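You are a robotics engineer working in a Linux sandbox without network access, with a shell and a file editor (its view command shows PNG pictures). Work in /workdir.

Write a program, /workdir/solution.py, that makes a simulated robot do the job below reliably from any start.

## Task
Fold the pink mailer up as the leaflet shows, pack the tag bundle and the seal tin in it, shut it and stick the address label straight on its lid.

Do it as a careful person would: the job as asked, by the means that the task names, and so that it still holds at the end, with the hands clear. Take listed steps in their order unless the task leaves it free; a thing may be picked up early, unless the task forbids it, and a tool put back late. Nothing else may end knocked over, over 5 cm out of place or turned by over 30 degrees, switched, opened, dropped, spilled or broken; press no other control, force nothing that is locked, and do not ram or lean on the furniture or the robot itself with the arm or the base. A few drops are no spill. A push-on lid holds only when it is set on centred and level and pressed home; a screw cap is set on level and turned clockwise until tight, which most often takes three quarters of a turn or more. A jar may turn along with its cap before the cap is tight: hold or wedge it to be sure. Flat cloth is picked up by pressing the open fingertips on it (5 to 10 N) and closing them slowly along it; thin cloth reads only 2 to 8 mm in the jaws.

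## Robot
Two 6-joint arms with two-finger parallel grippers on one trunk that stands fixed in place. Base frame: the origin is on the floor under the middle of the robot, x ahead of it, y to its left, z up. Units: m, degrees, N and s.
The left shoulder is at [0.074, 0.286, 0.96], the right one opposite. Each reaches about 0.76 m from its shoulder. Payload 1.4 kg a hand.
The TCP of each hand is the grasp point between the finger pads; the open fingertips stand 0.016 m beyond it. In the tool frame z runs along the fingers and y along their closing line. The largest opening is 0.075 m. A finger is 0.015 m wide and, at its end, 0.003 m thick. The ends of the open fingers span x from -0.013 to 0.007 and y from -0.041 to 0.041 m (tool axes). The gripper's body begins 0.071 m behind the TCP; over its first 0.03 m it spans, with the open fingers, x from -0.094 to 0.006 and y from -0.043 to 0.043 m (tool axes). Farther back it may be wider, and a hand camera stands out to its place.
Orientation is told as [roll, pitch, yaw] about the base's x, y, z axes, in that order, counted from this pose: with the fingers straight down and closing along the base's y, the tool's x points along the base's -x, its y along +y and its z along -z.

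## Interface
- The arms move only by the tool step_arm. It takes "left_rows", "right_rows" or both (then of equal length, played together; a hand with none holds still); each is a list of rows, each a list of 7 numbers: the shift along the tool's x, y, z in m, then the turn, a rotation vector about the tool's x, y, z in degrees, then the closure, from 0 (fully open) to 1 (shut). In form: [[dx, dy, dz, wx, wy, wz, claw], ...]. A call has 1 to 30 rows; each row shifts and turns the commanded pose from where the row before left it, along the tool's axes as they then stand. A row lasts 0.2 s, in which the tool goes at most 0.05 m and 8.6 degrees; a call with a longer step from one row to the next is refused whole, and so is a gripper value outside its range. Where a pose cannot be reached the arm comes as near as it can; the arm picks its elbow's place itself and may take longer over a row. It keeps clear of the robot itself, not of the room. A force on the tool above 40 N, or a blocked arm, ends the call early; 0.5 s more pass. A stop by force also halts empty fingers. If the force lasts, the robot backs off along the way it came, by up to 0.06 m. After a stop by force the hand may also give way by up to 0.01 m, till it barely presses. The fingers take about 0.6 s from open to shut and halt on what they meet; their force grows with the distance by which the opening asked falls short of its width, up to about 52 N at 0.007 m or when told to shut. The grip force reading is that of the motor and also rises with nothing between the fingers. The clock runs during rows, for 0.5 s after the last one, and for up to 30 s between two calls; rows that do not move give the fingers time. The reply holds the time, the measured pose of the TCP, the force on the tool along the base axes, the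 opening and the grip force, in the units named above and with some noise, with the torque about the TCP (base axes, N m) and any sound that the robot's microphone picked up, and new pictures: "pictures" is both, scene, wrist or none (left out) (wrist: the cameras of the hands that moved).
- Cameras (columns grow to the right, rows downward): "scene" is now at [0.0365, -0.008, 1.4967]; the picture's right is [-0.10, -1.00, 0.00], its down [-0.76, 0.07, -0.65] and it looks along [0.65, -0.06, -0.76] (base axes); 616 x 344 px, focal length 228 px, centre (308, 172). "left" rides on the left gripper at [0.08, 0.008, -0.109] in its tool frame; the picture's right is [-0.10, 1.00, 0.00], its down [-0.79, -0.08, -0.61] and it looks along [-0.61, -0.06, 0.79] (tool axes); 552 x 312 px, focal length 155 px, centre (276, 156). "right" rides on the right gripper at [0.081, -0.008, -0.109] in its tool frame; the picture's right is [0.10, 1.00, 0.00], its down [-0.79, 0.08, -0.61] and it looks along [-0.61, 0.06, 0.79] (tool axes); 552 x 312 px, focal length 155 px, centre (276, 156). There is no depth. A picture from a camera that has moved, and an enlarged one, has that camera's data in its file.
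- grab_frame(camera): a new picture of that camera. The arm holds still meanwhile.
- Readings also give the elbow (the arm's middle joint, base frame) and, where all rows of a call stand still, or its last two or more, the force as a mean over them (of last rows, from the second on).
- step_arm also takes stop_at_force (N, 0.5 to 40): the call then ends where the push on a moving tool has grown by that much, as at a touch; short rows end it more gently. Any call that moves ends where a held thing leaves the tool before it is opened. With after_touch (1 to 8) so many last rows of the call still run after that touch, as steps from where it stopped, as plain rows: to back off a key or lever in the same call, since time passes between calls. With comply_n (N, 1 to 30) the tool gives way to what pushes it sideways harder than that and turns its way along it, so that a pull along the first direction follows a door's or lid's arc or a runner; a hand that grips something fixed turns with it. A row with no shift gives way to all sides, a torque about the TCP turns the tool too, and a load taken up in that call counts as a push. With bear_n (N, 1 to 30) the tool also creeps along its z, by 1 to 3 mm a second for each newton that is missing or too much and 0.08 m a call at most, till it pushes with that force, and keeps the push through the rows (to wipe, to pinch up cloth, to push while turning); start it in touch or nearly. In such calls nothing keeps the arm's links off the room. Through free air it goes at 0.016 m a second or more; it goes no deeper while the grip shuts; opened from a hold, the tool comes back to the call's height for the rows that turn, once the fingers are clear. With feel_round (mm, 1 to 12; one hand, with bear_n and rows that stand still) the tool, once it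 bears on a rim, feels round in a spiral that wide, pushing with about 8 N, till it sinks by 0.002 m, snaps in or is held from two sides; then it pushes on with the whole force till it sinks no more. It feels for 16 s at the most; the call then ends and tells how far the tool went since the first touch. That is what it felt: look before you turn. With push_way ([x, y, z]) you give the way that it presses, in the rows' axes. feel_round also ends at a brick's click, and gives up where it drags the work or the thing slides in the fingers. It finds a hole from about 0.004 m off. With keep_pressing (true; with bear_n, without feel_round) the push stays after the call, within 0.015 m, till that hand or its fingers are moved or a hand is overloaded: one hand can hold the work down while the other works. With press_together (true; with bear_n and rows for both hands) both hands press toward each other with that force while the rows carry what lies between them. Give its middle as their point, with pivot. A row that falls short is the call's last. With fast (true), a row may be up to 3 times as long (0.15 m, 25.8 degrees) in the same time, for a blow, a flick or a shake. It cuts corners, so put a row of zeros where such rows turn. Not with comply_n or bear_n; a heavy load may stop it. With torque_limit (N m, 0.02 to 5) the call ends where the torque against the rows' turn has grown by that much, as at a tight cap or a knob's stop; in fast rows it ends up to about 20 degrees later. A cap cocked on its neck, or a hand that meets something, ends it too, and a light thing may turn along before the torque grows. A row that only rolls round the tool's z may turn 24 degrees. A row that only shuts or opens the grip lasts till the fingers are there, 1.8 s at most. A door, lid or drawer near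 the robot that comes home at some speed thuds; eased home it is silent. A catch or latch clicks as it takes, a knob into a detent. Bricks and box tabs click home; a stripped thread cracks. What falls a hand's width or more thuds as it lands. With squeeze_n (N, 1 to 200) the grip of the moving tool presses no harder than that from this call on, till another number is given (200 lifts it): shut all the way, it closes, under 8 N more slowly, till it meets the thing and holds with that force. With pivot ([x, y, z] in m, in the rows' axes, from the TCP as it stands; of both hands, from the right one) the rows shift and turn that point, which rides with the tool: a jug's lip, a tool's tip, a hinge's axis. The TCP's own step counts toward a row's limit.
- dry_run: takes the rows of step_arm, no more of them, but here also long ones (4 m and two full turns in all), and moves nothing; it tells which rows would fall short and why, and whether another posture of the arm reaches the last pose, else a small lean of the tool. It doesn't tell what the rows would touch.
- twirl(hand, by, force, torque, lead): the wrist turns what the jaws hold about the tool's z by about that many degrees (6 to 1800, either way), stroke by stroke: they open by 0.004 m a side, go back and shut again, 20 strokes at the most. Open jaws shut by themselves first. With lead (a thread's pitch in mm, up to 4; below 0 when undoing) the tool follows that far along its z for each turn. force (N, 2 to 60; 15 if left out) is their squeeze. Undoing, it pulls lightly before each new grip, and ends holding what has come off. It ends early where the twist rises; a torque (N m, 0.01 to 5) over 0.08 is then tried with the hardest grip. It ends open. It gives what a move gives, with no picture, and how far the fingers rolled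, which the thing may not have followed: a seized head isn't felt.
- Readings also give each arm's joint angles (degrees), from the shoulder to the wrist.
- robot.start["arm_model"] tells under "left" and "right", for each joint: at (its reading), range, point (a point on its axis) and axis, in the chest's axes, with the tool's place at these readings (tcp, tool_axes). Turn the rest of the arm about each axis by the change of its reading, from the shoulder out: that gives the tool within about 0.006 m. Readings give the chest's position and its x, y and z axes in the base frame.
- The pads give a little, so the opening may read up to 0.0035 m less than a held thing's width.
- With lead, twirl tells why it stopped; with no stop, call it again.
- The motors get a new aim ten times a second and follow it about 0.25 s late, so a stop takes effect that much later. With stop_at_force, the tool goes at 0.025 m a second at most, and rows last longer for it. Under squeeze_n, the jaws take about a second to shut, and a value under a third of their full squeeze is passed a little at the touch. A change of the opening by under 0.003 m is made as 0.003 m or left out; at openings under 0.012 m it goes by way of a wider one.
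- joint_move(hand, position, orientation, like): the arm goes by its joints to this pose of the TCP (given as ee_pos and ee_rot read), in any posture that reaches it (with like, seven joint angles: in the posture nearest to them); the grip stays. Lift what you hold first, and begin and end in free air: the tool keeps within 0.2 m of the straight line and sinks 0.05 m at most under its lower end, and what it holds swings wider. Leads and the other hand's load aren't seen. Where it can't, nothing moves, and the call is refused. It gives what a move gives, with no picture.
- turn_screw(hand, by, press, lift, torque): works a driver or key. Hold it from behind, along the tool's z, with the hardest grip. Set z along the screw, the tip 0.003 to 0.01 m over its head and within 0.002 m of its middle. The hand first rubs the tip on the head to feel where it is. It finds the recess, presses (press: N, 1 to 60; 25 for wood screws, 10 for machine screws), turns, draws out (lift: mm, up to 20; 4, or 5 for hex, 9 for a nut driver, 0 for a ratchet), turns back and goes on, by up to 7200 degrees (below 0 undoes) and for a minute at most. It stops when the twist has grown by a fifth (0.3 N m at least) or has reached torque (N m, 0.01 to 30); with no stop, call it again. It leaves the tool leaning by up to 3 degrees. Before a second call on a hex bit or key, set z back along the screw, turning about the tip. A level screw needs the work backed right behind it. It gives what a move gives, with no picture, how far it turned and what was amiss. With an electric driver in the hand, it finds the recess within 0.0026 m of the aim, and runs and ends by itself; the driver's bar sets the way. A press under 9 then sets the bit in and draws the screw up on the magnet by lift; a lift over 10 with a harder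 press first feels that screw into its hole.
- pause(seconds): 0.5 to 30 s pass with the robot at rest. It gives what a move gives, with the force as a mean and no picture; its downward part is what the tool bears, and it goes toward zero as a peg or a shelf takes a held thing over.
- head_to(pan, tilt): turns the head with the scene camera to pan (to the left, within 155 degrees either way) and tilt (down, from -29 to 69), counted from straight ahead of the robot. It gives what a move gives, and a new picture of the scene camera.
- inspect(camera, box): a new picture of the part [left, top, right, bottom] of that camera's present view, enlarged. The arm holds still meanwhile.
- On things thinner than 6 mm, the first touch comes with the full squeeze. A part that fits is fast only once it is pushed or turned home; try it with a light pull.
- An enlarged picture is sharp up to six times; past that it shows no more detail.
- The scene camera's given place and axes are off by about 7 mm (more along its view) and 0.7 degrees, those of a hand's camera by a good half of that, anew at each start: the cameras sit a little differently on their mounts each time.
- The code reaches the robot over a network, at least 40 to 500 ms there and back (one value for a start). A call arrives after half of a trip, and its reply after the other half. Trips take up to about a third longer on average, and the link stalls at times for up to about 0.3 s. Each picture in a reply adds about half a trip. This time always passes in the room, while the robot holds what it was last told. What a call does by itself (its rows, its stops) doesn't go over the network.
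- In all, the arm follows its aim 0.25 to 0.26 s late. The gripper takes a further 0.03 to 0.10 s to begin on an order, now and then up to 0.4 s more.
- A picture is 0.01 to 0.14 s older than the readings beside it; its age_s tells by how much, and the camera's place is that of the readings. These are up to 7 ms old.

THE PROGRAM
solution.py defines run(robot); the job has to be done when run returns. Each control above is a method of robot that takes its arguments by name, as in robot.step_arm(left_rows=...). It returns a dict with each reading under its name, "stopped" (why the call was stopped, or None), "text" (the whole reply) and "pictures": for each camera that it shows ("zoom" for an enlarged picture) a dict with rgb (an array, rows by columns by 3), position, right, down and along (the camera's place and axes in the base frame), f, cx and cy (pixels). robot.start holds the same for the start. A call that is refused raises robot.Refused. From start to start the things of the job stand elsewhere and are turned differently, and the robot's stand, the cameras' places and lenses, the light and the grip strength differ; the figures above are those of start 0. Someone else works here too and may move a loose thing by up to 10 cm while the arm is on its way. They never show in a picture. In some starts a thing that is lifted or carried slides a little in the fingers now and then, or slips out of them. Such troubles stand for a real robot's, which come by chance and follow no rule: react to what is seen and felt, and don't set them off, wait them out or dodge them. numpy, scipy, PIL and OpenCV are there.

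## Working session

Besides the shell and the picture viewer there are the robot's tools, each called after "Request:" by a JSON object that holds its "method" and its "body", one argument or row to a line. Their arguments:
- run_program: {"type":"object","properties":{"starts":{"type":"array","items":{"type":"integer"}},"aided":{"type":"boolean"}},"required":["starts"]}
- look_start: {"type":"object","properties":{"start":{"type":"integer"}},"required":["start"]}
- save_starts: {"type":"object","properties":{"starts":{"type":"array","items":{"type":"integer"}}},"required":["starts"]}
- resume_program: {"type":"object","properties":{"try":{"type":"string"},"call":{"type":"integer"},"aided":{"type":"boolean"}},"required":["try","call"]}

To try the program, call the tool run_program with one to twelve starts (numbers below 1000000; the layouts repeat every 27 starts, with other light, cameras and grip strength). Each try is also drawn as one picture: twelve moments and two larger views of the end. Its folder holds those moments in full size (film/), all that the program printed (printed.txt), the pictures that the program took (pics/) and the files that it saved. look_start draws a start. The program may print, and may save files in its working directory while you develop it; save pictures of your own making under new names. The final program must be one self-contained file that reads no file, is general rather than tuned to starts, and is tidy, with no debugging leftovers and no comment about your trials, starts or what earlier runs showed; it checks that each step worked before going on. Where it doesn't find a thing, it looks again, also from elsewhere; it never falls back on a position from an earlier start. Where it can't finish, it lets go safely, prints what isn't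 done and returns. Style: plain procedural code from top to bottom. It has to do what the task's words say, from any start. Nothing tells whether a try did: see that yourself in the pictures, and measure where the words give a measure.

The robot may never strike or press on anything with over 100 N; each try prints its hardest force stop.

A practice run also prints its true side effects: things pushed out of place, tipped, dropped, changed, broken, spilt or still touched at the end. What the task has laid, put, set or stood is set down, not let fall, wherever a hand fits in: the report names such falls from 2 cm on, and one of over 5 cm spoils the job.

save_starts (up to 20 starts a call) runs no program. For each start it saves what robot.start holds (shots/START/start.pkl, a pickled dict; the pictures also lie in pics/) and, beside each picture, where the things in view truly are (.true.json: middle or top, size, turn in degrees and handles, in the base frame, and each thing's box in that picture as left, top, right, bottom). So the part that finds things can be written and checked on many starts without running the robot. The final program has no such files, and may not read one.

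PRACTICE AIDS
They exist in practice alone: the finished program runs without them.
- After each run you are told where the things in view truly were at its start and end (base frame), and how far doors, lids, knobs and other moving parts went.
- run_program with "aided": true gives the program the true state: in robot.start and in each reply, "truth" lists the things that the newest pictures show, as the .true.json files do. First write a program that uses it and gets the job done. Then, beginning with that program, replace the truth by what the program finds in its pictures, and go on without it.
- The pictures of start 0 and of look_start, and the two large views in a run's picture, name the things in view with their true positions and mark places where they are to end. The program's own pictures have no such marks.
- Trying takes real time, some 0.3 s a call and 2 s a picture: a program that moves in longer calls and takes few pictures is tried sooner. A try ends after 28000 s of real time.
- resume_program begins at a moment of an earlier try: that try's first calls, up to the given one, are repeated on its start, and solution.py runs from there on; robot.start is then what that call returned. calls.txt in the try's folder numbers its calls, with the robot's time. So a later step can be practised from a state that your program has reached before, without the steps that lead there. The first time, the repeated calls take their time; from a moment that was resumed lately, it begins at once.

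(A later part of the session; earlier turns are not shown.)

View /tmp/m.png

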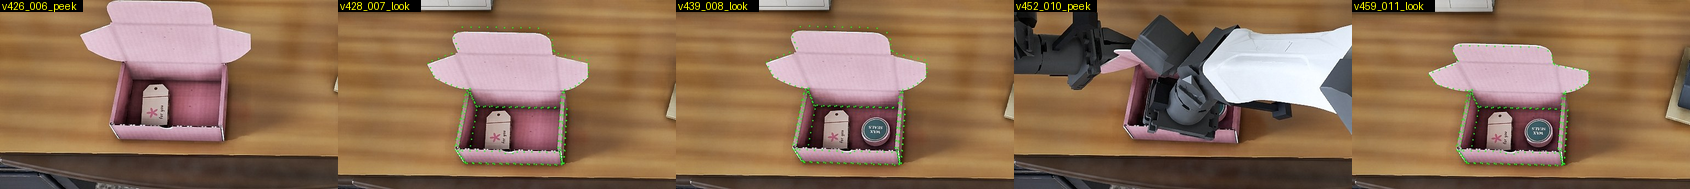

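```bash
cd /workdir; wc -l src/*; cat src/a_base.py src/b_arm.py src/c_box.py
```

```text
   37 src/a_base.py
  133 src/b_arm.py
   82 src/c_box.py
  117 src/d_see.py
   80 src/e_plan.py
   50 src/f_cal.py
  107 src/g_room.py
  171 src/h_acts.py
  262 src/i_fold.py
  109 src/j_pack.py
   73 src/k_shut.py
 1221 total
"""Fold the pink mailer, pack it, shut it and label it.

The mailer is modelled as hinged panels. After every step the model is fitted
to a picture of the head camera, and the step is repeated if it did not work.

Lengths are in m and angles in degrees. Places on the mailer are in mm, in the
axes of the flat blank: x to its right, y from the front wall to the lid.
A stance is (fingertip, tool axes, closure) and may add the force to push with.
"""
import re
import cv2
import numpy as np
from scipy.ndimage import distance_transform_edt,map_coordinates
from scipy.optimize import least_squares
from scipy.spatial.distance import cdist
from scipy.spatial.transform import Rotation
X,Y,Z=np.eye(3)
DESK=0.750
# All that is known of the robot, the mailer and the room.
S={}
#= Geometry
def turn(axis,degrees):
    angle=np.radians(degrees); x,y,z=axis; cross=np.array([[0,-z,y],[z,0,-x],[-y,x,0.]])
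    return np.eye(3)+np.sin(angle)*cross+(1-np.cos(angle))*cross@cross
def rotation(vector): return Rotation.from_rotvec(np.radians(vector)).as_matrix()
def rotation_vector(R): return Rotation.from_matrix(R).as_rotvec(degrees=True)
def heading(R): return np.degrees(np.arctan2(R[1,0],R[0,0]))
def wrapped(angle,period=360): return (angle+period/2)%period-period/2
def unit(vector): return np.asarray(vector,float)/np.linalg.norm(vector)
def ramp(value,low,high): return np.clip((value-low)/(high-low),0,1)
def between(a,b,share):
    """The pose that lies this share of the way from pose a to pose b."""
    return a[0]+share*(b[0]-a[0]),a[1]@rotation(share*rotation_vector(a[1].T@b[1]))
def sample(image,uv): return map_coordinates(image,[uv[...,1],uv[...,0]],order=1,cval=0.)
def thick(points,radius=0.):
    """Points as balls: rows of x, y, z and radius."""
    return np.concatenate([points,np.broadcast_to(radius,points.shape[:-1])[...,None]],-1)
#= The arms
HANDS=('left','right')
OTHER={'left':'right','right':'left'}
SIDE={'left':1,'right':-1}
DOWN=np.diag([-1.,1,-1])
AHEAD=np.array([[0.,0,1],[0,1,0],[-1,0,0]])
TIP=np.array([0,0,0.016])
WRIST_TO_TCP=np.array([0.0441,0,0.1663])
LOW=np.array([-140,-85,-86,-87,-87,-117.])
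HIGH=np.array([140,115,83,87,87,117.])
# How far friction keeps each joint behind its aim, and its stiffness in N m a degree.
FRICTION=np.array([0.22,0.6,0.42,0.28,0.42,0.42])
STIFFNESS=np.radians([80,80,80,10,10,10.])
# An arm's flaws: six joint offsets, three sags, the first joint's play, the camera's mount.
USUAL_FLAWS=np.r_[np.zeros(6),0.15,0.4,0,-0.2,np.zeros(6)]
FLAW_SPREAD=np.r_[0.8,1.5,1.5,2,2,2.5,0.15,0.3,0.4,0.06,[0.003]*3,[0.35]*3]
def shoulder(hand): return np.array([0.06,0.3*SIDE[hand],0.96])
def links(hand,q):
    """Elbow, wrist, the wrist's last joint and the tool axes at these joint angles."""
    upper,fore,pitch=np.radians(np.cumsum(q[1:4])); swing=turn(Z,q[0])
    elbow=np.array([0.02+0.264*np.sin(upper),0,0.264*np.cos(upper)])
    wrist=elbow+[0.245*np.cos(fore)+0.06*np.sin(fore),0,0.06*np.cos(fore)-0.245*np.sin(fore)]
    centre=wrist+[0.074*np.cos(pitch),0,-0.074*np.sin(pitch)]
    R=swing@turn(Y,np.degrees(pitch))@turn(Z,q[4])@turn(X,q[5])@AHEAD
    return *(shoulder(hand)+swing@point for point in (elbow,wrist,centre)),R
def tip_pose(hand,q):
    *_,centre,R=links(hand,q)
    return centre+R@(WRIST_TO_TCP+TIP),R
def solve(hand,tip,R):
    """Joint angles for one or many poses, and how far the elbow is stretched (1 is straight)."""
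    d=tip-R@(WRIST_TO_TCP+TIP)-shoulder(hand); swing=np.arctan2(d[...,1],d[...,0]); c,s=np.cos(swing)[...,None],np.sin(swing)[...,None]
    out,across=c*R[...,0,:]+s*R[...,1,:],c*R[...,1,:]-s*R[...,0,:]
    pitch=(np.arctan2(-R[...,2,2],out[...,2])+1.6)%(2*np.pi)-1.6; yaw=np.arcsin(np.clip(across[...,2],-1,1)); roll=np.arctan2(across[...,0],across[...,1])
    far=np.hypot(d[...,0],d[...,1])-0.02-0.074*np.cos(pitch); high=d[...,2]+0.074*np.sin(pitch); fore=np.hypot(0.245,0.06)
    stretch=(far**2+high**2-0.264**2-fore**2)/(2*0.264*fore); bend=np.arccos(np.clip(stretch,-1,1))
    upper=np.arctan2(far,high)-np.arctan2(fore*np.sin(bend),0.264+fore*np.cos(bend)); elbow=bend-np.arctan2(0.245,0.06)
    return np.degrees(np.stack([swing,upper,elbow,pitch-upper-elbow,yaw,roll],-1)),stretch
def joints(hand,tip,R): return solve(hand,tip,R)[0]
def reachable(hand,tip,R):
    """Degrees left to the nearest limit of the arm; negative where it cannot reach."""
    q,stretch=solve(hand,tip,R)
    return np.minimum(np.minimum(q-LOW,HIGH-q).min(-1),(0.96-stretch)*100)
def jacobian(hand,q):
    """The fingertip's shift for each radian of each joint."""
    return np.array([tip_pose(hand,q+step)[0]-tip_pose(hand,q)[0] for step in 0.01*np.eye(6)]).T/np.radians(0.01)
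def true_joints(hand,q,flaws,sense):
    """Where the joints truly are when they read q, after moving in this sense."""
    elbow,wrist,centre,R=links(hand,q); swing=turn(Z,q[0]); body=centre+0.065*R[:,2]
    at_wrist=9.81*(0.8*centre+0.7*body-1.5*wrist)@swing[:,0]; at_elbow=at_wrist+9.81*2*(wrist-elbow)@swing[:,0]
    at_yaw=-6.9*(body-centre)@np.cross(Z,swing@turn(Y,q[1:4].sum())@Z)
    return q+flaws[:6]+[flaws[9]*sense[0],0,*flaws[6:9]*[at_elbow,at_wrist,at_yaw],0]
def reading(hand):
    R=Rotation.from_euler('xyz',S['reply'][hand+'_ee_rot'],degrees=True).as_matrix()@DOWN
    return S['reply'][hand+'_ee_pos']+R@TIP,R
def where(hand):
    arm=S[hand]
    return tip_pose(hand,true_joints(hand,joints(hand,*reading(hand)),arm['flaws'],arm['sense']))
def wanted(hand,tip,R):
    """The joint readings at which the fingertip truly has this pose."""
    arm=S[hand]; q=target=joints(hand,tip,R)
    for _ in range(2): q=q+target-true_joints(hand,q,arm['flaws'],arm['sense'])
    return q
def take_stock(hand):
    """Plan on from where the hand is."""
    S[hand].update(told=reading(hand),q=joints(hand,*reading(hand)),goal=where(hand),push=np.zeros(3))
def begin(robot):
    S.update(robot=robot,reply=robot.start,heard='',locked=set(),packed=set(),goods={},room=NOTHING)
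    for hand in HANDS:
        S[hand]=dict(claw=0.,sense=np.zeros(6),bias=np.zeros(6),flaws=USUAL_FLAWS,grip=None,load=None); take_stock(hand)
def aim(hand,q,claw):
    """The command that brings the soft joints to q, against friction and the wanted push."""
    arm=S[hand]
    if arm['push'].any():
        J=jacobian(hand,q); give=arm['push']@J/STIFFNESS; q=q+give*min(1,0.045/np.linalg.norm(J@np.radians(give)))
    arm.update(sense=np.clip(arm['sense']+(q-arm['q'])/0.25,-1,1),q=q,claw=claw)
    return *tip_pose(hand,np.clip(q+arm['bias']+FRICTION*arm['sense'],LOW-0.8,HIGH+0.8)),claw
def row(a,b,claw):
    shift=(b[0]-b[1]@TIP-a[0]+a[1]@TIP)@a[1]
    return [*map(float,shift),*map(float,rotation_vector(a[1].T@b[1])),float(claw)]
def row_count(a,b):
    whole=row(a,b,0)
    return 1+int(max(np.linalg.norm(whole[:3])/0.046,np.linalg.norm(whole[3:6])/8.5))
def play(aims,hold=0,**options):
    """Send the hands' aims in calls of up to 30 rows, and rest on the last for hold rows."""
    total=max(map(len,aims.values()))+hold; done=0
    while done<total:
        rows={hand:[] for hand in aims}; owners=[]
        for k in range(done,total):
            goals={hand:line[min(k,len(line)-1)] for hand,line in aims.items()}; count=max(row_count(S[hand]['told'],goal) for hand,goal in goals.items())
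            if owners and len(owners)+count>30: break
            for hand,goal in goals.items():
                poses=[between(S[hand]['told'],goal,share) for share in np.linspace(0,1,count+1)]
                rows[hand]+=[row(a,b,goal[2]) for a,b in zip(poses,poses[1:])]; S[hand]['told']=goal[:2]
            owners+=[k]*count
        reply=S['reply']=S['robot'].step_arm(**{hand+'_rows':rows[hand] for hand in rows},**options); done=owners[-1]+1
        S['heard']+=' '.join(re.findall('heard: .*',reply['text']))
        if 'left the tool' in str(reply['stopped']):
            # Card that slides off a finger ends the call and resets both hands' aims.
            for hand in HANDS: aims.setdefault(hand,[(*S[hand]['told'],S[hand]['claw'])]); S[hand]['told']=reading(hand)
            at=re.search(r'row (\d+)',reply['stopped']); done=min(owners[min(int(at[1]),len(owners))-1] if at else done,total-1)
        elif reply['stopped'] or 'out of reach' in reply['text']:
            log('STOP',[line for line in reply['text'].split('\n') if 'reach' in line])
            for hand in HANDS: take_stock(hand)
            raise RuntimeError('the arms were stopped: %s'%(reply['stopped'] or 'out of reach'))
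def move(ways,step=0.025,swing=6,hold=0,by_joints=False,**options):
    """Take each hand through a stance or a list of them; None keeps a part as it is."""
    ways={hand:way if isinstance(way,list) else [way] for hand,way in ways.items()}; aims={hand:[] for hand in ways}
    for k in range(max(map(len,ways.values()))):
        legs={}
        for hand,way in ways.items():
            arm=S[hand]; stance=way[min(k,len(way)-1)]; tip,R,claw=(old if new is None else new for old,new in zip((*arm['goal'],arm['claw']),stance))
            legs[hand]=(arm['goal'],(tip,R),claw,stance[3] if len(stance)>3 else np.zeros(3))
            log_if(reachable(hand,tip,R)<0 or headroom(hand,tip,R,claw)<0.002,'!! reach',hand,tip,reachable(hand,tip,R),headroom(hand,tip,R,claw))
        count=int(np.ceil(max(max(np.linalg.norm(b[0]-a[0])/step,np.linalg.norm(rotation_vector(a[1].T@b[1]))/swing,1) for a,b,*_ in legs.values())))
        for hand,(a,b,claw,push) in legs.items():
            arm=S[hand]; first,last,old_push=arm['q'],wanted(hand,*b),arm['push']; parts=max(count,int(np.abs(last-first).max()/swing)*by_joints)
            for share in np.arange(1,parts+1)/parts:
                arm['push']=old_push+share*(push-old_push)
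                aims[hand].append(aim(hand,first+share*(last-first) if by_joints else wanted(hand,*between(a,b,share)),claw))
            arm['goal']=b
    play(aims,hold,**options)
def settle(hand,tries=1):
    """In free air, take out what the joints still fall short."""
    arm=S[hand]
    for _ in range(tries):
        if np.linalg.norm(where(hand)[0]-arm['goal'][0])<0.001: break
        q=wanted(hand,*arm['goal']); error=q-joints(hand,*reading(hand)); clear=np.abs(error)>0.12
        arm['bias']=np.clip(arm['bias']+np.where(clear&(error*arm['sense']<0),0.6,1)*error,-3,3); arm['q']=q-2*error*clear
        play({hand:[aim(hand,q,arm['claw'])]})
def lag(hand): return S[hand]['goal'][0]-where(hand)[0]
def opening(hand): return S['reply'][hand+'_finger_gap']
def closure(width): return float(np.clip(1-width/0.075,0,1))
def wait(seconds): S['reply']=S['robot'].pause(seconds=seconds)
#= The mailer
CARD=0.0015
def mirrored(half): return half+[(-x,y) for x,y in half[::-1]]
def panel(parent,hinge,axis,outline):
    return dict(parent=parent,hinge=np.array([*hinge,0])/1000,axis=np.array([*axis,0.]),outline=np.c_[outline,np.zeros(len(outline))]/1000)
def blank():
    """The mailer's panels, each with the panel and the crease that it hangs on."""
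    front=[(83.5,-56),(83.5,-113.3),(11.2,-113.3),(8.6,-107.2),(4.2,-103.9)]
    tuck=[(73.3,223.4),(73.3,255),(71.6,263),(66.8,270.6),(60,275.5),(51.5,277.3)]
    ear=np.array([(83.5,58.5),(135.3,58.5),(135.3,96.3),(110.5,110.7),(83.5,112.2)])
    outer=np.array([(85.8,-56.8),(143.8,-56.8),(143.8,56.8),(85.8,56.8)])
    rim=np.array([(143.8,-54),(148.6,-53.5),(148.6,53.5),(143.8,54)])
    inner=np.array([(148.6,-53.5),(205.3,-50.7),(205.3,50.7),(148.6,53.5)])
    wing=np.array([(78,115),(93,121.3),(102.5,128.5),(113,140.5),(127.4,163),(127.4,202),(78,219.8)])
    panels={'base':panel(None,(0,0),(1,0),mirrored([(85.8,-56),(85.8,56)]))}
    panels['front']=panel('base',(0,-56),(-1,0),mirrored(front))
    panels['back']=panel('base',(0,56),(1,0),mirrored([(83.5,56),(83.5,113.8)]))
    panels['lid']=panel('back',(0,113.8),(1,0),mirrored([(78,113.8),(78,223.4)]))
    panels['tuck']=panel('lid',(0,223.4),(1,0),mirrored(tuck))
    for side,s in (('right',1),('left',-1)):
        panels[side+' front ear']=panel('front',(s*83.5,0),(0,-s),ear*[s,-1])
        panels[side+' back ear']=panel('back',(s*83.5,0),(0,-s),ear*[s,1])
        panels[side+' wall']=panel('base',(s*85.8,0),(0,-s),outer*[s,1])
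        panels[side+' rim']=panel(side+' wall',(s*143.8,0),(0,-s),rim*[s,1])
        panels[side+' lining']=panel(side+' rim',(s*148.6,0),(0,-s),inner*[s,1])
        panels[side+' wing']=panel('lid',(s*78,0),(0,-s),wing*[s,1])
    return panels
PANELS=blank()
NAMES=list(PANELS)
CREASES=NAMES[1:]
def layout():
    """Which panel lies at each square millimetre of the flat blank, or -1."""
    index=np.full((600,600),-1,'i2')
    for k,P in enumerate(PANELS.values()): cv2.fillPoly(index,[np.round(P['outline'][:,:2]*1000+300).astype('i4')],k)
    return index
LAYOUT=layout()
def panel_at(points):
    cell=np.clip(points[...,:2]*1000+300.5,0,599).astype(int)
    return LAYOUT[cell[...,1],cell[...,0]]
def borders(step):
    """Points along all panels' borders: panel, place, outward direction, panel beyond."""
    rows=[]
    for k,P in enumerate(PANELS.values()):
        corners=P['outline']; following=np.roll(corners,-1,0); sense=np.sign(np.cross(corners,following)[:,2].sum())
        for a,b in zip(corners,following):
            count=round(np.linalg.norm(b-a)/step); outward=sense*np.cross(unit(b-a),Z)
            rows+=[(k,*(a+(b-a)*(j+0.5)/count),*outward) for j in range(count)]
    rows=np.array(rows); owner,points,outward=rows[:,0].astype(int),rows[:,1:4],rows[:,4:]; beyond=panel_at(points+0.0012*outward)
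    return owner,points,outward,np.where(beyond==owner,-1,beyond)
OWNER,BORDER,OUTWARD,BEYOND=borders(0.006)
def panel_points(k):
    grid=np.array([(x,y,0) for x in np.arange(-0.2,0.21,0.016) for y in np.arange(-0.104,0.28,0.016)])
    return np.r_[PANELS[NAMES[k]]['outline'],BORDER[OWNER==k][::2],grid[panel_at(grid)==k]]
POINTS={name:panel_points(k) for k,name in enumerate(NAMES)}
def lying_at(x,y,yaw): return dict(p=np.array([x,y,DESK+CARD/2]),R=turn(Z,yaw))
def frames(box):
    """Each panel's rotation and shift from the flat blank to where it is in this state."""
    placed={'base':(box['R'],box['p'])}
    for name in CREASES:
        P=PANELS[name]; R,p=placed[P['parent']]; fold=turn(P['axis'],box[name])
        placed[name]=(R@fold,p+R@(P['hinge']-fold@P['hinge']))
    return placed
def spot(box,name,x,y,z=0):
    R,p=frames(box)[name]
    return R@np.array([x,y,z])/1000+p
def card(box,names=NAMES):
    placed=frames(box)
    return thick(np.concatenate([np.zeros((0,3))]+[POINTS[n]@placed[n][0].T+placed[n][1] for n in names]),CARD/2)
def branch(name):
    """A panel and all that hang on it."""
    return [name]+[m for n in CREASES if PANELS[n]['parent']==name for m in branch(n)]
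def side_parts(hand): return [hand+part for part in (' wall',' rim',' lining',' front ear',' back ear')]
def all_but(*names): return [n for n in NAMES if n not in names]
def raised(points): return points[points[:,2]>DESK+0.004]
def tipped(box,tilt,about=0.056,**angles):
    """The mailer with its front lifted by tilt, about the line y = about of its base."""
    R=box['R']@turn(X,-tilt)
    return dict(box,R=R,p=box['p']+(box['R']-R)@[0,about,0],**angles)
def tilt_of(box): return -np.degrees(np.arcsin(box['R'][2,1]))
def level(box):
    flat=tipped(box,-tilt_of(box))
    return dict(flat,**lying_at(*flat['p'][:2],heading(box['R'])))
```

```bash
cd /workdir; cat src/d_see.py src/e_plan.py src/f_cal.py
```

```text
#= Fitting the mailer to a picture
def camera(picture):
    axes=Rotation.from_matrix(np.array([picture['right'],picture['down'],picture['along']]).T).as_matrix()
    return dict(p=np.array(picture['position'],float),R=axes,f=picture['f'],centre=np.array([picture['cx'],picture['cy']])-0.5,rgb=picture['rgb'])
def shifted(cam,change,about):
    """The camera moved by change[:3] and turned by change[3:] about a point."""
    R=rotation(change[3:6])
    return dict(cam,R=R@cam['R'],p=about+R@(cam['p']-about)+change[:3])
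def project(cam,points):
    local=(points-cam['p'])@cam['R']
    return cam['centre']+cam['f']*local[...,:2]/np.maximum(local[...,2:],1e-3)
def blur(image,sigma): return cv2.GaussianBlur(image,(0,0),sigma)
def tints(rgb):
    """Red and blue against green, and the brightness."""
    r,g,b=cv2.split(blur(rgb.astype('f4'),0.7))
    return (r-g)/(r+g+20),(b-g)/(b+g+20),(r+g+b)/3
def lines(image,floor):
    """Edges as doubled-angle vectors, so that both flanks of a thin line add up."""
    dy,dx=np.gradient(image)
    return np.dstack([dx*dx-dy*dy,2*dx*dy])/(dx*dx+dy*dy+floor**2)[...,None]
def prepared(cam):
    """The camera with its picture sorted into pink card, wood, edges and what the robot hides."""
    red,blue,light=tints(cam['rgb']); magenta=np.clip(red+blue,-0.12,0.16)
    pink=ramp(magenta,0.02,0.08)*ramp(red,0.01,0.05)*ramp(light,15,30)
    wood=ramp(red-blue,0.14,0.24)*ramp(-magenta,-0.02,0.02)*ramp(light,35,55)
    near=cv2.dilate(blur(pink,1),np.ones((7,7)))[...,None]; edges=(lines(np.log(light+15),0.045)+lines(pink,0.15))*near
    robot=cv2.morphologyEx((cam.get('robot',0)*(pink+wood<0.4)).astype('u1'),cv2.MORPH_OPEN,np.ones((3,3)))
    return dict(cam,pink=pink,wood=wood,magenta=magenta,edges=blur(edges,0.8),wide_edges=blur(edges,2)*1.5,worth=(pink-0.25-0.75*wood)*(1-robot),hidden=cv2.dilate(robot,np.ones((7,7))))
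def silhouette(placed,cam,shrink=1):
    mask=np.zeros(np.array(cam['rgb'].shape[:2])//shrink,'u1')
    for name,(R,p) in placed.items():
        corners=PANELS[name]['outline']@R.T+p
        if ((corners-cam['p'])@cam['R'][:,2]).min()>0.01: cv2.fillPoly(mask,[np.round(((project(cam,corners)+0.5)/shrink-0.5)*16).astype('i4')],1,shift=4)
    return mask
def border_points(box,cam):
    """The panels' rotations and shifts, and their borders on the faces toward the camera."""
    R,p=map(np.array,zip(*frames(box).values())); facing=R[:,:,2]*np.sign(np.sum(R[:,:,2]*(cam['p']-p),1))[:,None]
    return R,p,np.einsum('nij,nj->ni',R[OWNER],BORDER)+(p+facing*CARD/2)[OWNER]
def visible_borders(box,cam):
    """The border points that show as edges: indices, pixels, outward normals, length in pixels."""
    R,p,points=border_points(box,cam); eye=np.einsum('kji,kj->ki',R,cam['p']-p)[:,None]; rays=(points-cam['p'])@R
    share=-eye[...,2]/(rays[...,2]+1e-9); hidden=((share>0)&(share<0.9985)&(panel_at(eye+share[...,None]*rays)==np.arange(len(R))[:,None])).any(0)
    uv=project(cam,points); outward=np.einsum('nij,nj->ni',R[OWNER],OUTWARD)
    along=project(cam,points+0.001*np.cross(R[OWNER,:,2],outward))-uv; length=np.linalg.norm(along,axis=1)+1e-9
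    normal=along[:,::-1]*[1,-1]/length[:,None]; normal*=np.sign(np.sum(normal*(project(cam,points+0.001*outward)-uv),1))[:,None]
    smooth=(BEYOND>=0)&(np.sum(R[OWNER,:,2]*R[BEYOND,:,2],1)>0.9); height,width=cam['pink'].shape
    inside=(uv>4).all(1)&(uv<[width-5,height-5]).all(1)&((points-cam['p'])@cam['R'][:,2]>0.03)
    i=np.flatnonzero(inside&~hidden&~smooth); i=i[cam['hidden'][tuple(uv[i,::-1].astype(int).T)]==0]
    return i,uv[i],normal[i],length[i]*np.where(BEYOND[i]<0,6,3)
def edge_strength(edges,uv,normal):
    pixel=np.round(uv).astype(int); found=edges[np.clip(pixel[...,1],0,len(edges)-1),np.clip(pixel[...,0],0,edges.shape[1]-1)]
    return found[...,0]*(normal[...,0]**2-normal[...,1]**2)+found[...,1]*2*normal[...,0]*normal[...,1]
def likeness(box,cam):
    """How well a state of the mailer explains the picture's pink area and edges."""
    _,uv,normal,length=visible_borders(box,cam); cell=tuple((uv[:,::-1]/2).astype(int).T)
    # Borders that fall on one another share the edge that they lie on.
    crowd=np.zeros(np.array(cam['pink'].shape)//2,'f4'); np.add.at(crowd,cell,length); length=length/np.maximum(1,blur(crowd,1.6)[cell]*2)
    return length@(np.minimum(edge_strength(cam['wide_edges'],uv,normal),0.7)-0.22)+0.12*cv2.sumElems(silhouette(frames(box),cam)*cam['worth'])[0]
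def matches(box,cam,reach,inner):
    """For each visible border point, the nearest edge of the picture across it."""
    i,uv,normal,_=visible_borders(box,cam); mask=silhouette(frames(box),cam).astype('f4'); steps=np.arange(-reach-4,reach+4.1,0.5)
    outline=(sample(mask,uv+2.5*normal)<0.1)&(sample(mask,uv+5*normal)<0.1)&(sample(mask,uv-2.5*normal)>0.9)
    path=uv[:,None]+steps[:,None]*normal[:,None]; magenta,pink,wood=(sample(cam[k],path) for k in ('magenta','pink','wood'))
    drop=(magenta[:,6:-10]-magenta[:,10:-6])/0.15*pink[:,2:-14]*(1-pink[:,14:-2])*(0.5*inner+wood[:,14:-2])
    strength=np.where(outline[:,None],drop,0.6*inner*edge_strength(cam['edges'],path[:,8:-8],normal[:,None]))
    steps=steps[8:-8]; peak=np.argmax(strength*(1-0.4*(steps/reach)**2),1); weight=np.maximum(strength,0)**2*(np.abs(steps-steps[peak,None])<1.6)
    offset=weight@steps/(weight.sum(1)+1e-9); good=strength.max(1)>0.25
    return dict(i=i[good],uv=(uv+offset[:,None]*normal)[good],normal=normal[good],weight=np.where(outline,1,0.4)[good],tried=int((outline|inner).sum()))
def fit(make,x,spread,reaches,inner=False):
    """Refine the numbers x, from which make() builds a mailer and a camera, on the edges."""
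    x=np.array(x,float); spread=np.array(spread,float); first=x.copy(); identity=np.eye(len(x))
    def errors(x,found):
        box,cam=make(x)
        return np.sum((project(cam,border_points(box,cam)[2][found['i']])-found['uv'])*found['normal'],1)
    for reach in reaches:
        found=matches(*make(x),reach,inner); error=errors(x,found); change=np.zeros(len(x))
        slopes=np.array([(errors(x+0.01*step,found)-error)/0.01 for step in np.diag(spread)]).T
        for scale in np.maximum(reach/np.array([2,4,8]),[1.2,1,0.8]):
            weight=found['weight']/(1+((error+slopes@change)/scale)**2)**2/max(scale,1.5)**2; certainty=slopes.T@(slopes*weight[:,None])+identity
            change=-np.linalg.solve(certainty,slopes.T@(weight*error)+(x-first)/spread)
        x=x+change*spread
    agreeing=int(np.sum(np.abs(error+slopes@change)<1.5))
    return x,dict(agreeing=agreeing,share=agreeing/max(found['tried'],1),doubt=np.sqrt(np.diag(np.linalg.inv(certainty)))*spread)
def slid(box,x,y,yaw): return dict(box,p=box['p']+[x,y,0],R=turn(Z,yaw)@box['R'])
def best_places(box,cam,reach,yaws):
    """For each turn of the mailer, the shift within reach at which its silhouette fits best."""
    worth=cv2.resize(cam['worth'],None,fx=0.25,fy=0.25,interpolation=cv2.INTER_AREA); middle=box['p']+0.03*Z
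    per_metre=(project(cam,middle+0.01*np.array([X,Y]))-project(cam,middle))/0.01/4; pad=int(reach*np.abs(per_metre).max())+1
    padded=np.pad(worth,pad); shifts=np.dstack(np.meshgrid(*[np.arange(-pad,pad+1)]*2))@np.linalg.inv(per_metre); far=np.linalg.norm(shifts,axis=2)>reach; found=[]
    for yaw in yaws:
        mask=silhouette(frames(slid(box,0,0,yaw)),cam,4).astype('f4'); score=cv2.matchTemplate(padded,mask,cv2.TM_CCORR)-1e6*far
        found.append((score.max(),slid(box,*shifts.reshape(-1,2)[score.argmax()],yaw)))
    return [state for _,state in sorted(found,key=lambda f:-f[0])]
def scanned(box,cam,name,angles,merit,onward=None):
    """The best angle for one crease; the onward crease may bend back to make up for it."""
    states=[dict(box,**{name:angle}) for angle in [box[name],*angles]]
    if onward: states+=[dict(box,**{name:box[name]+step,onward:box[onward]-share*step}) for step in (-30,-24,-18,-12,-6,6,12,18) for share in (0.7,1,1.3)]
    return max(states,key=merit)
def refined(box,cam,spreads,reaches):
    def make(x): return dict(tipped(slid(box,*x[:3]),x[3]),**dict(zip(CREASES,x[4:]))),cam
    x,quality=fit(make,[0,0,0,0]+[box[n] for n in CREASES],spreads,reaches,True)
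    return make(x)[0],quality
def estimate(guesses,cam,moved,tilt=0.01):
    """The state of the mailer in a picture. The creases that were moved may have any angle."""
    guess=guesses[0]; free=sorted((n for n in CREASES if n not in S['locked'] and (n in moved or guess[n] or not n.endswith(('rim','lining')))),key=lambda n:n not in moved)
    spreads=[0.02,0.02,5,tilt]+[6 if n in moved else 3 if n in free else 0.01 for n in CREASES]; onward={'back':'lid','lid':'tuck'}; results=[]
    def merit(box): return likeness(box,cam)-sum((0.1 if n in moved else 0.3 if guess[n] else 0.6)*abs(box[n]-guess[n])+max(0,-box[n]-3) for n in free)
    def improved(box,names,step):
        for name in names:
            angles=np.arange(-12,126,step) if name in moved else box[name]+step*np.array([-4,-3,-2,-1,1,2,3,4])
            box=scanned(box,cam,name,angles,merit,onward.get(name) if box[name]>10 else None)
        box=max([box]+best_places(box,cam,0.02,(-6,-3,0,3,6))[:2],key=merit)
        return refined(box,cam,spreads,(8,5,3))
    rough=[improved(box,[n for n in free if n in moved or guess[n]>12],6) for box in guesses+best_places(guess,cam,0.04,range(-18,19,3))[:1]]
    box,quality=max(rough,key=lambda option:merit(option[0]))
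    for step in (6,3): box,quality=improved(box,free,step)
    return dict(box,**{n:0 for n in free if abs(box[n])<7}),quality
#= Keeping clear
# The hand in tool axes from the fingertip: a wedge of fingers, a block, and balls behind it.
FINGER=np.array([(x,3+0.3*d,-d) for d in (0,15,35,60,85) for x in (6,0.5-0.49*d,-5-0.98*d)])/1000
BODY=np.array([(x,y,-d) for x in (6,-27,-60,-94) for y in (-43,0,43) for d in (87,117)])/1000
BALLS=np.array([(-44,0,-130),(-44,0,-160),(85,0,-133),(50,0,-150),(15,0,-155),(-44,0,-182)])/1000
RADII=np.array([33,36,25,16,18]+[40]*8)/1000
WEDGE=np.array([(1,0,0,6),(-1,0,0.98,5),(0,1,0.3,3),(0,-1,0.3,3),(0,0,1,0),(0,0,-1,87)])/[1,1,1,1000]
CORNERS=np.array([(x,y,0) for x in (-5,6) for y in (-3,3)])/1000
NOTHING=np.zeros((0,4))
def carried(points,tip,R): return tip[...,None,:]+points@np.swapaxes(R,-1,-2)
def arm_balls(hand,tip,R):
    q=np.radians(joints(hand,tip,R)); upper,_,pitch=np.moveaxis(np.cumsum(q[...,1:4],-1),-1,0)[...,None]
    out=np.stack([np.cos(q[...,0]),np.sin(q[...,0]),0*q[...,0]],-1); near=carried(BALLS,tip,R); centre=near[...,-1,:]
    elbow=shoulder(hand)+out*(0.02+0.264*np.sin(upper))+Z*0.264*np.cos(upper); wrist=centre-0.074*(out*np.cos(pitch)-Z*np.sin(pitch))
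    motor=centre+0.045*(out*np.sin(pitch)+Z*np.cos(pitch))
    return thick(np.concatenate([near,motor[...,None,:],np.linspace(wrist,elbow,6,axis=-2)],-2),RADII)
def shape(hand,tip,R,claw):
    finger=FINGER+[0,0.0375*(1-claw),0]
    return np.concatenate([thick(carried(np.r_[finger,finger*[1,-1,1],BODY],tip,R)),arm_balls(hand,tip,R)],-2)
def gap(hand,tip,R,claw,things,fingers=True):
    """The distance from the hand and forearm, in one or many poses, to the nearest thing."""
    x,y,z=np.moveaxis((things[:,:3]-tip[...,None,:])@R*1000,-1,0); y=np.abs(y); beside=y-37.5*(1-claw)
    near=np.max([x-6,-94-x,y-43,z+87,-117-z],0)
    if fingers: near=np.minimum(near,np.max([x-6,(0.98*z-5-x)/1.4,-beside,(beside-3+0.3*z)/1.04,z,-z-87],0))
    balls=arm_balls(hand,tip,R); apart=cdist(balls[...,:3].reshape(-1,3),things[:,:3]).reshape(*balls.shape[:-1],-1)
    return (np.minimum(near/1000,(apart-RADII[:,None]).min(-2))-things[:,3]).min(-1,initial=1)
def headroom(hand,tip,R,claw):
    """The distance to the robot's own mounting plate, and of all but the fingertips to the desk."""
    balls=shape(hand,tip,R,claw); x,_,z,radius=np.moveaxis(balls,-1,0); at_tip=np.linalg.norm(balls[...,:3]-tip[...,None,:],axis=-1)<0.065
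    ahead,above=x-0.164,np.abs(z-0.825)-0.05; plate=np.hypot(np.maximum(ahead,0),np.maximum(above,0))+np.minimum(np.maximum(ahead,above),0)-radius
    return np.minimum((z-radius+at_tip).min(-1)-DESK+0.012*(tip[...,2]<DESK),plate.min(-1))
def thinned(things): return things[np.unique(np.round(things/0.012),axis=0,return_index=True)[1]]
def sweep(hand,stances): return np.concatenate([shape(hand,*s[:3]) for s in stances])+[0,0,0,0.008]
def around(hand):
    """The other hand and the things on the desk."""
    other=OTHER[hand]
    return np.r_[sweep(other,[(*S[other]['goal'],S[other]['claw'])]),S['room']]
def shortfall(value,wish): return np.maximum(0,1-value/wish)**2*10
def trouble(hand,tip,R,claw,things,wish=0.02):
    """What a stance costs: nothing if it is well within reach and clear of all."""
    return shortfall(reachable(hand,tip,R),12)+3*shortfall(headroom(hand,tip,R,claw),0.02)+shortfall(gap(hand,tip,R,claw,things),wish)
def worst(hand,stances,things,wish=0.02):
    tips,axes,claws=map(np.array,zip(*[s[:3] for s in stances]))
    return max(trouble(hand,tips[claws==c],axes[claws==c],c,things,wish).max() for c in set(claws))
def cheapest(options): return min(options,key=lambda option:option[0],default=(np.inf,None))
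def affordable(option,what,limit=25):
    log(what,'cost %.1f'%option[0])
    if option[0]>limit: raise RuntimeError('found no room to '+what)
    return option[1]
def leanings(tilts,rolls):
    """Tool axes that lean from straight down by these angles, to all sides and rolled all round."""
    sides=[(tilt,side) for tilt in tilts for side in np.linspace(0,360,max(1,round(tilt*0.45)),endpoint=False)]
    return np.array([rotation(tilt*turn(Z,side)[:,0])@turn(Z,roll)@DOWN for tilt,side in sides for roll in np.arange(rolls)*360/rolls])
STANCES=leanings((0,13,26,39,52,65,75),18)
def route(hand,tip,R,claw,margin):
    """Stances that lead by the joints, clear of the mailer and all else, to this one."""
    things=np.r_[card(S['box']),around(hand)]; first,last=joints(hand,*S[hand]['goal']),joints(hand,tip,R); chance=np.random.default_rng(0)
    def room(q):
        pose=tip_pose(hand,q)
        return min(gap(hand,*pose,claw,things),headroom(hand,*pose,claw),pose[0][2]-DESK)
    def free(a,b,least):
        steps=np.linspace(a,b,int(np.abs((b-a)*[1,1,1,0.5,0.4,0.25]).max()/2.5)+3)[1:-1]
        return all(room(q)>least for q in chance.permutation(steps))
    least=min(margin,room(first),room(last))
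    if free(first,last,least-0.004): return [(tip,R,claw)]
    for k in range(500):
        scatter=0.6+k/200; shares=([0.5],[0.1,0.9])[k%2]
        stops=[np.clip(first+share*(last-first)+scatter*chance.normal([0,-8,-8,10,0,0],[12,10,12,15,12,10]),LOW+3,HIGH-3) for share in shares]; way=[first,*stops,last]
        if all(room(q)>least and reachable(hand,*tip_pose(hand,q))>2 for q in stops) and all(free(a,b,least-0.004-k*2e-5) for a,b in zip(way,way[1:])):
            return [(*tip_pose(hand,q),claw) for q in stops]+[(tip,R,claw)]
    raise RuntimeError('found no free way for the %s hand'%hand)
def go(hand,way,**options): move({hand:way},**options)
def travel(hand,stance,margin=0.025): go(hand,route(hand,*stance[:3],margin),by_joints=True)
def drawn_back(stance,distance): return stance[0]-distance*stance[1][:,2],*stance[1:3]
def back_off(hand,distance=0.045):
    stance=(*S[hand]['goal'],None); go(hand,[stance,drawn_back(stance,distance)])
def parked(hand): return np.array([0.27,0.48*SIDE[hand],1.0]),turn(Z,25*SIDE[hand])@turn(Y,-10)@DOWN,1
def park(*hands):
    for hand in hands or HANDS:
        if np.linalg.norm(S[hand]['goal'][0]-parked(hand)[0])>0.001: travel(hand,parked(hand))
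#= Finding the arms' flaws
def hand_camera(view,flaws):
    """The camera of a view, placed as the flawed arm truly holds it."""
    hand,cam=view['hand'],view['cam']; tip,R=view['reading']; true_tip,true_R=tip_pose(hand,true_joints(hand,joints(hand,tip,R),flaws,view['sense']))
    return dict(cam,p=true_tip+true_R@((cam['p']-tip)@R+flaws[10:13]),R=true_R@rotation(flaws[13:])@R.T@cam['R'])
def flaws_from(views,box):
    """Both arms' flaws and the blank's true place, from the hand cameras' views of the blank."""
    centre=spot(box,'base',0,50); usual=np.r_[USUAL_FLAWS,USUAL_FLAWS,0,0,0]; spread=np.r_[FLAW_SPREAD,FLAW_SPREAD,0.008,0.008,0.8]; x=np.zeros(len(usual))
    def parts(x):
        values=usual+x*spread
        return dict(left=values[:16],right=values[16:32]),np.r_[values[32:34],0,0,0,values[34]]
    def errors(x,seen):
        flaws,drift=parts(x); found=[x]
        for view,cam,doubt in seen:
            cam,expected=shifted(cam,drift,centre),hand_camera(view,flaws[view['hand']]); R=cam['R']@expected['R'].T
            found.append(np.r_[cam['p']+R@(centre-expected['p'])-centre,rotation_vector(R)]/doubt)
        return np.concatenate(found)
    for reaches in ((20,12,12,8,4,3),(8,5,3,3)):
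        flaws,drift=parts(x); seen=[]
        for view in views:
            cam=shifted(hand_camera(view,flaws[view['hand']]),-drift,centre)
            if not x.any(): cam=dict(cam,p=cam['p']+box['p']-best_places(box,cam,0.05,[0])[0]['p'])
            change,quality=fit(lambda change:(box,shifted(cam,change,centre)),np.zeros(6),[0.015]*3+[4]*3,reaches)
            if quality['agreeing']>50: seen.append((view,shifted(cam,change,centre),np.hypot(quality['doubt']/2,[0.0012]*3+[0.3]*3)))
        x=least_squares(errors,x,args=(seen,),loss='cauchy',f_scale=3,max_nfev=12).x
    flaws,drift=parts(x); sound=np.abs(errors(x,seen)[len(x):]).reshape(-1,6).max(1)<5
    counts=[sum(ok for ok,(view,*_) in zip(sound,seen) if view['hand']==hand) for hand in HANDS]
    return flaws,dict(box,p=centre+turn(Z,drift[5])@(box['p']-centre)+drift[:3],R=turn(Z,drift[5])@box['R']),min(counts)
def viewpoints(hand,centre,count,slant=25):
    """Stances of widely differing joint angles from which the hand's camera looks down on a place."""
    chance=np.random.default_rng(0); axes=STANCES[chance.integers(len(STANCES),size=6000)]
    sight=axes@turn(Y,-slant)[:,2]; tips=centre-sight*chance.uniform(0.22,0.32,(len(axes),1))-axes@[0.08,0,-0.125]+chance.normal(0,0.03,sight.shape)
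    fine=(sight[:,2]<-0.72)&(tips[:,2]>DESK+0.07)&(reachable(hand,tips,axes)>10); tips,axes=tips[fine],axes[fine]
    fine=(headroom(hand,tips,axes,0)>0.05)&(gap(hand,tips,axes,0,thinned(np.r_[around(hand),raised(card(S['box']))]))>0.05); tips,axes=tips[fine],axes[fine]
    if len(tips)<count: raise RuntimeError('the %s hand cannot look from there'%hand)
    rays=centre-tips-axes@[0.08,0,-0.125]; q=joints(hand,tips,axes)*[2,1.5,1,1,1,0.6]; chosen=[np.argmin(rays[:,2]/np.linalg.norm(rays,axis=1)+np.abs(q[:,5])/1000)]
    while len(chosen)<count: chosen.append(cdist(q,q[chosen]).min(1).argmax())
    return [(tips[k],axes[k],0) for k in chosen]
def hand_view(hand):
    """A picture of a hand's camera, with the readings that go with it."""
    wait(0.5); picture=S['robot'].grab_frame(camera=hand)['pictures'][hand]
    return dict(hand=hand,reading=reading(hand),sense=S[hand]['sense'],cam=prepared(camera(picture)))
def seen_by(hand): return hand_camera(hand_view(hand),S[hand]['flaws'])
def rest_head(box):
    """Find how the head camera truly sits, given where the blank truly lies."""
    S['head flaw']=(np.zeros(6),Z); cam=snapshot(*middle_of(box,S['head'])); centre=spot(box,'base',0,50)
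    near=best_places(box,cam,0.06,[0])[0]; first=np.r_[box['p']-near['p'],0,0,0]
    change,quality=fit(lambda change:(box,shifted(cam,change,centre)),first,[0.03]*3+[2]*3,(12,12,8,5,3,3))
    S['head flaw']=(change,centre); log('head',change*[1e3,1e3,1e3,1,1,1],quality)
    return quality['share']>0.6
```

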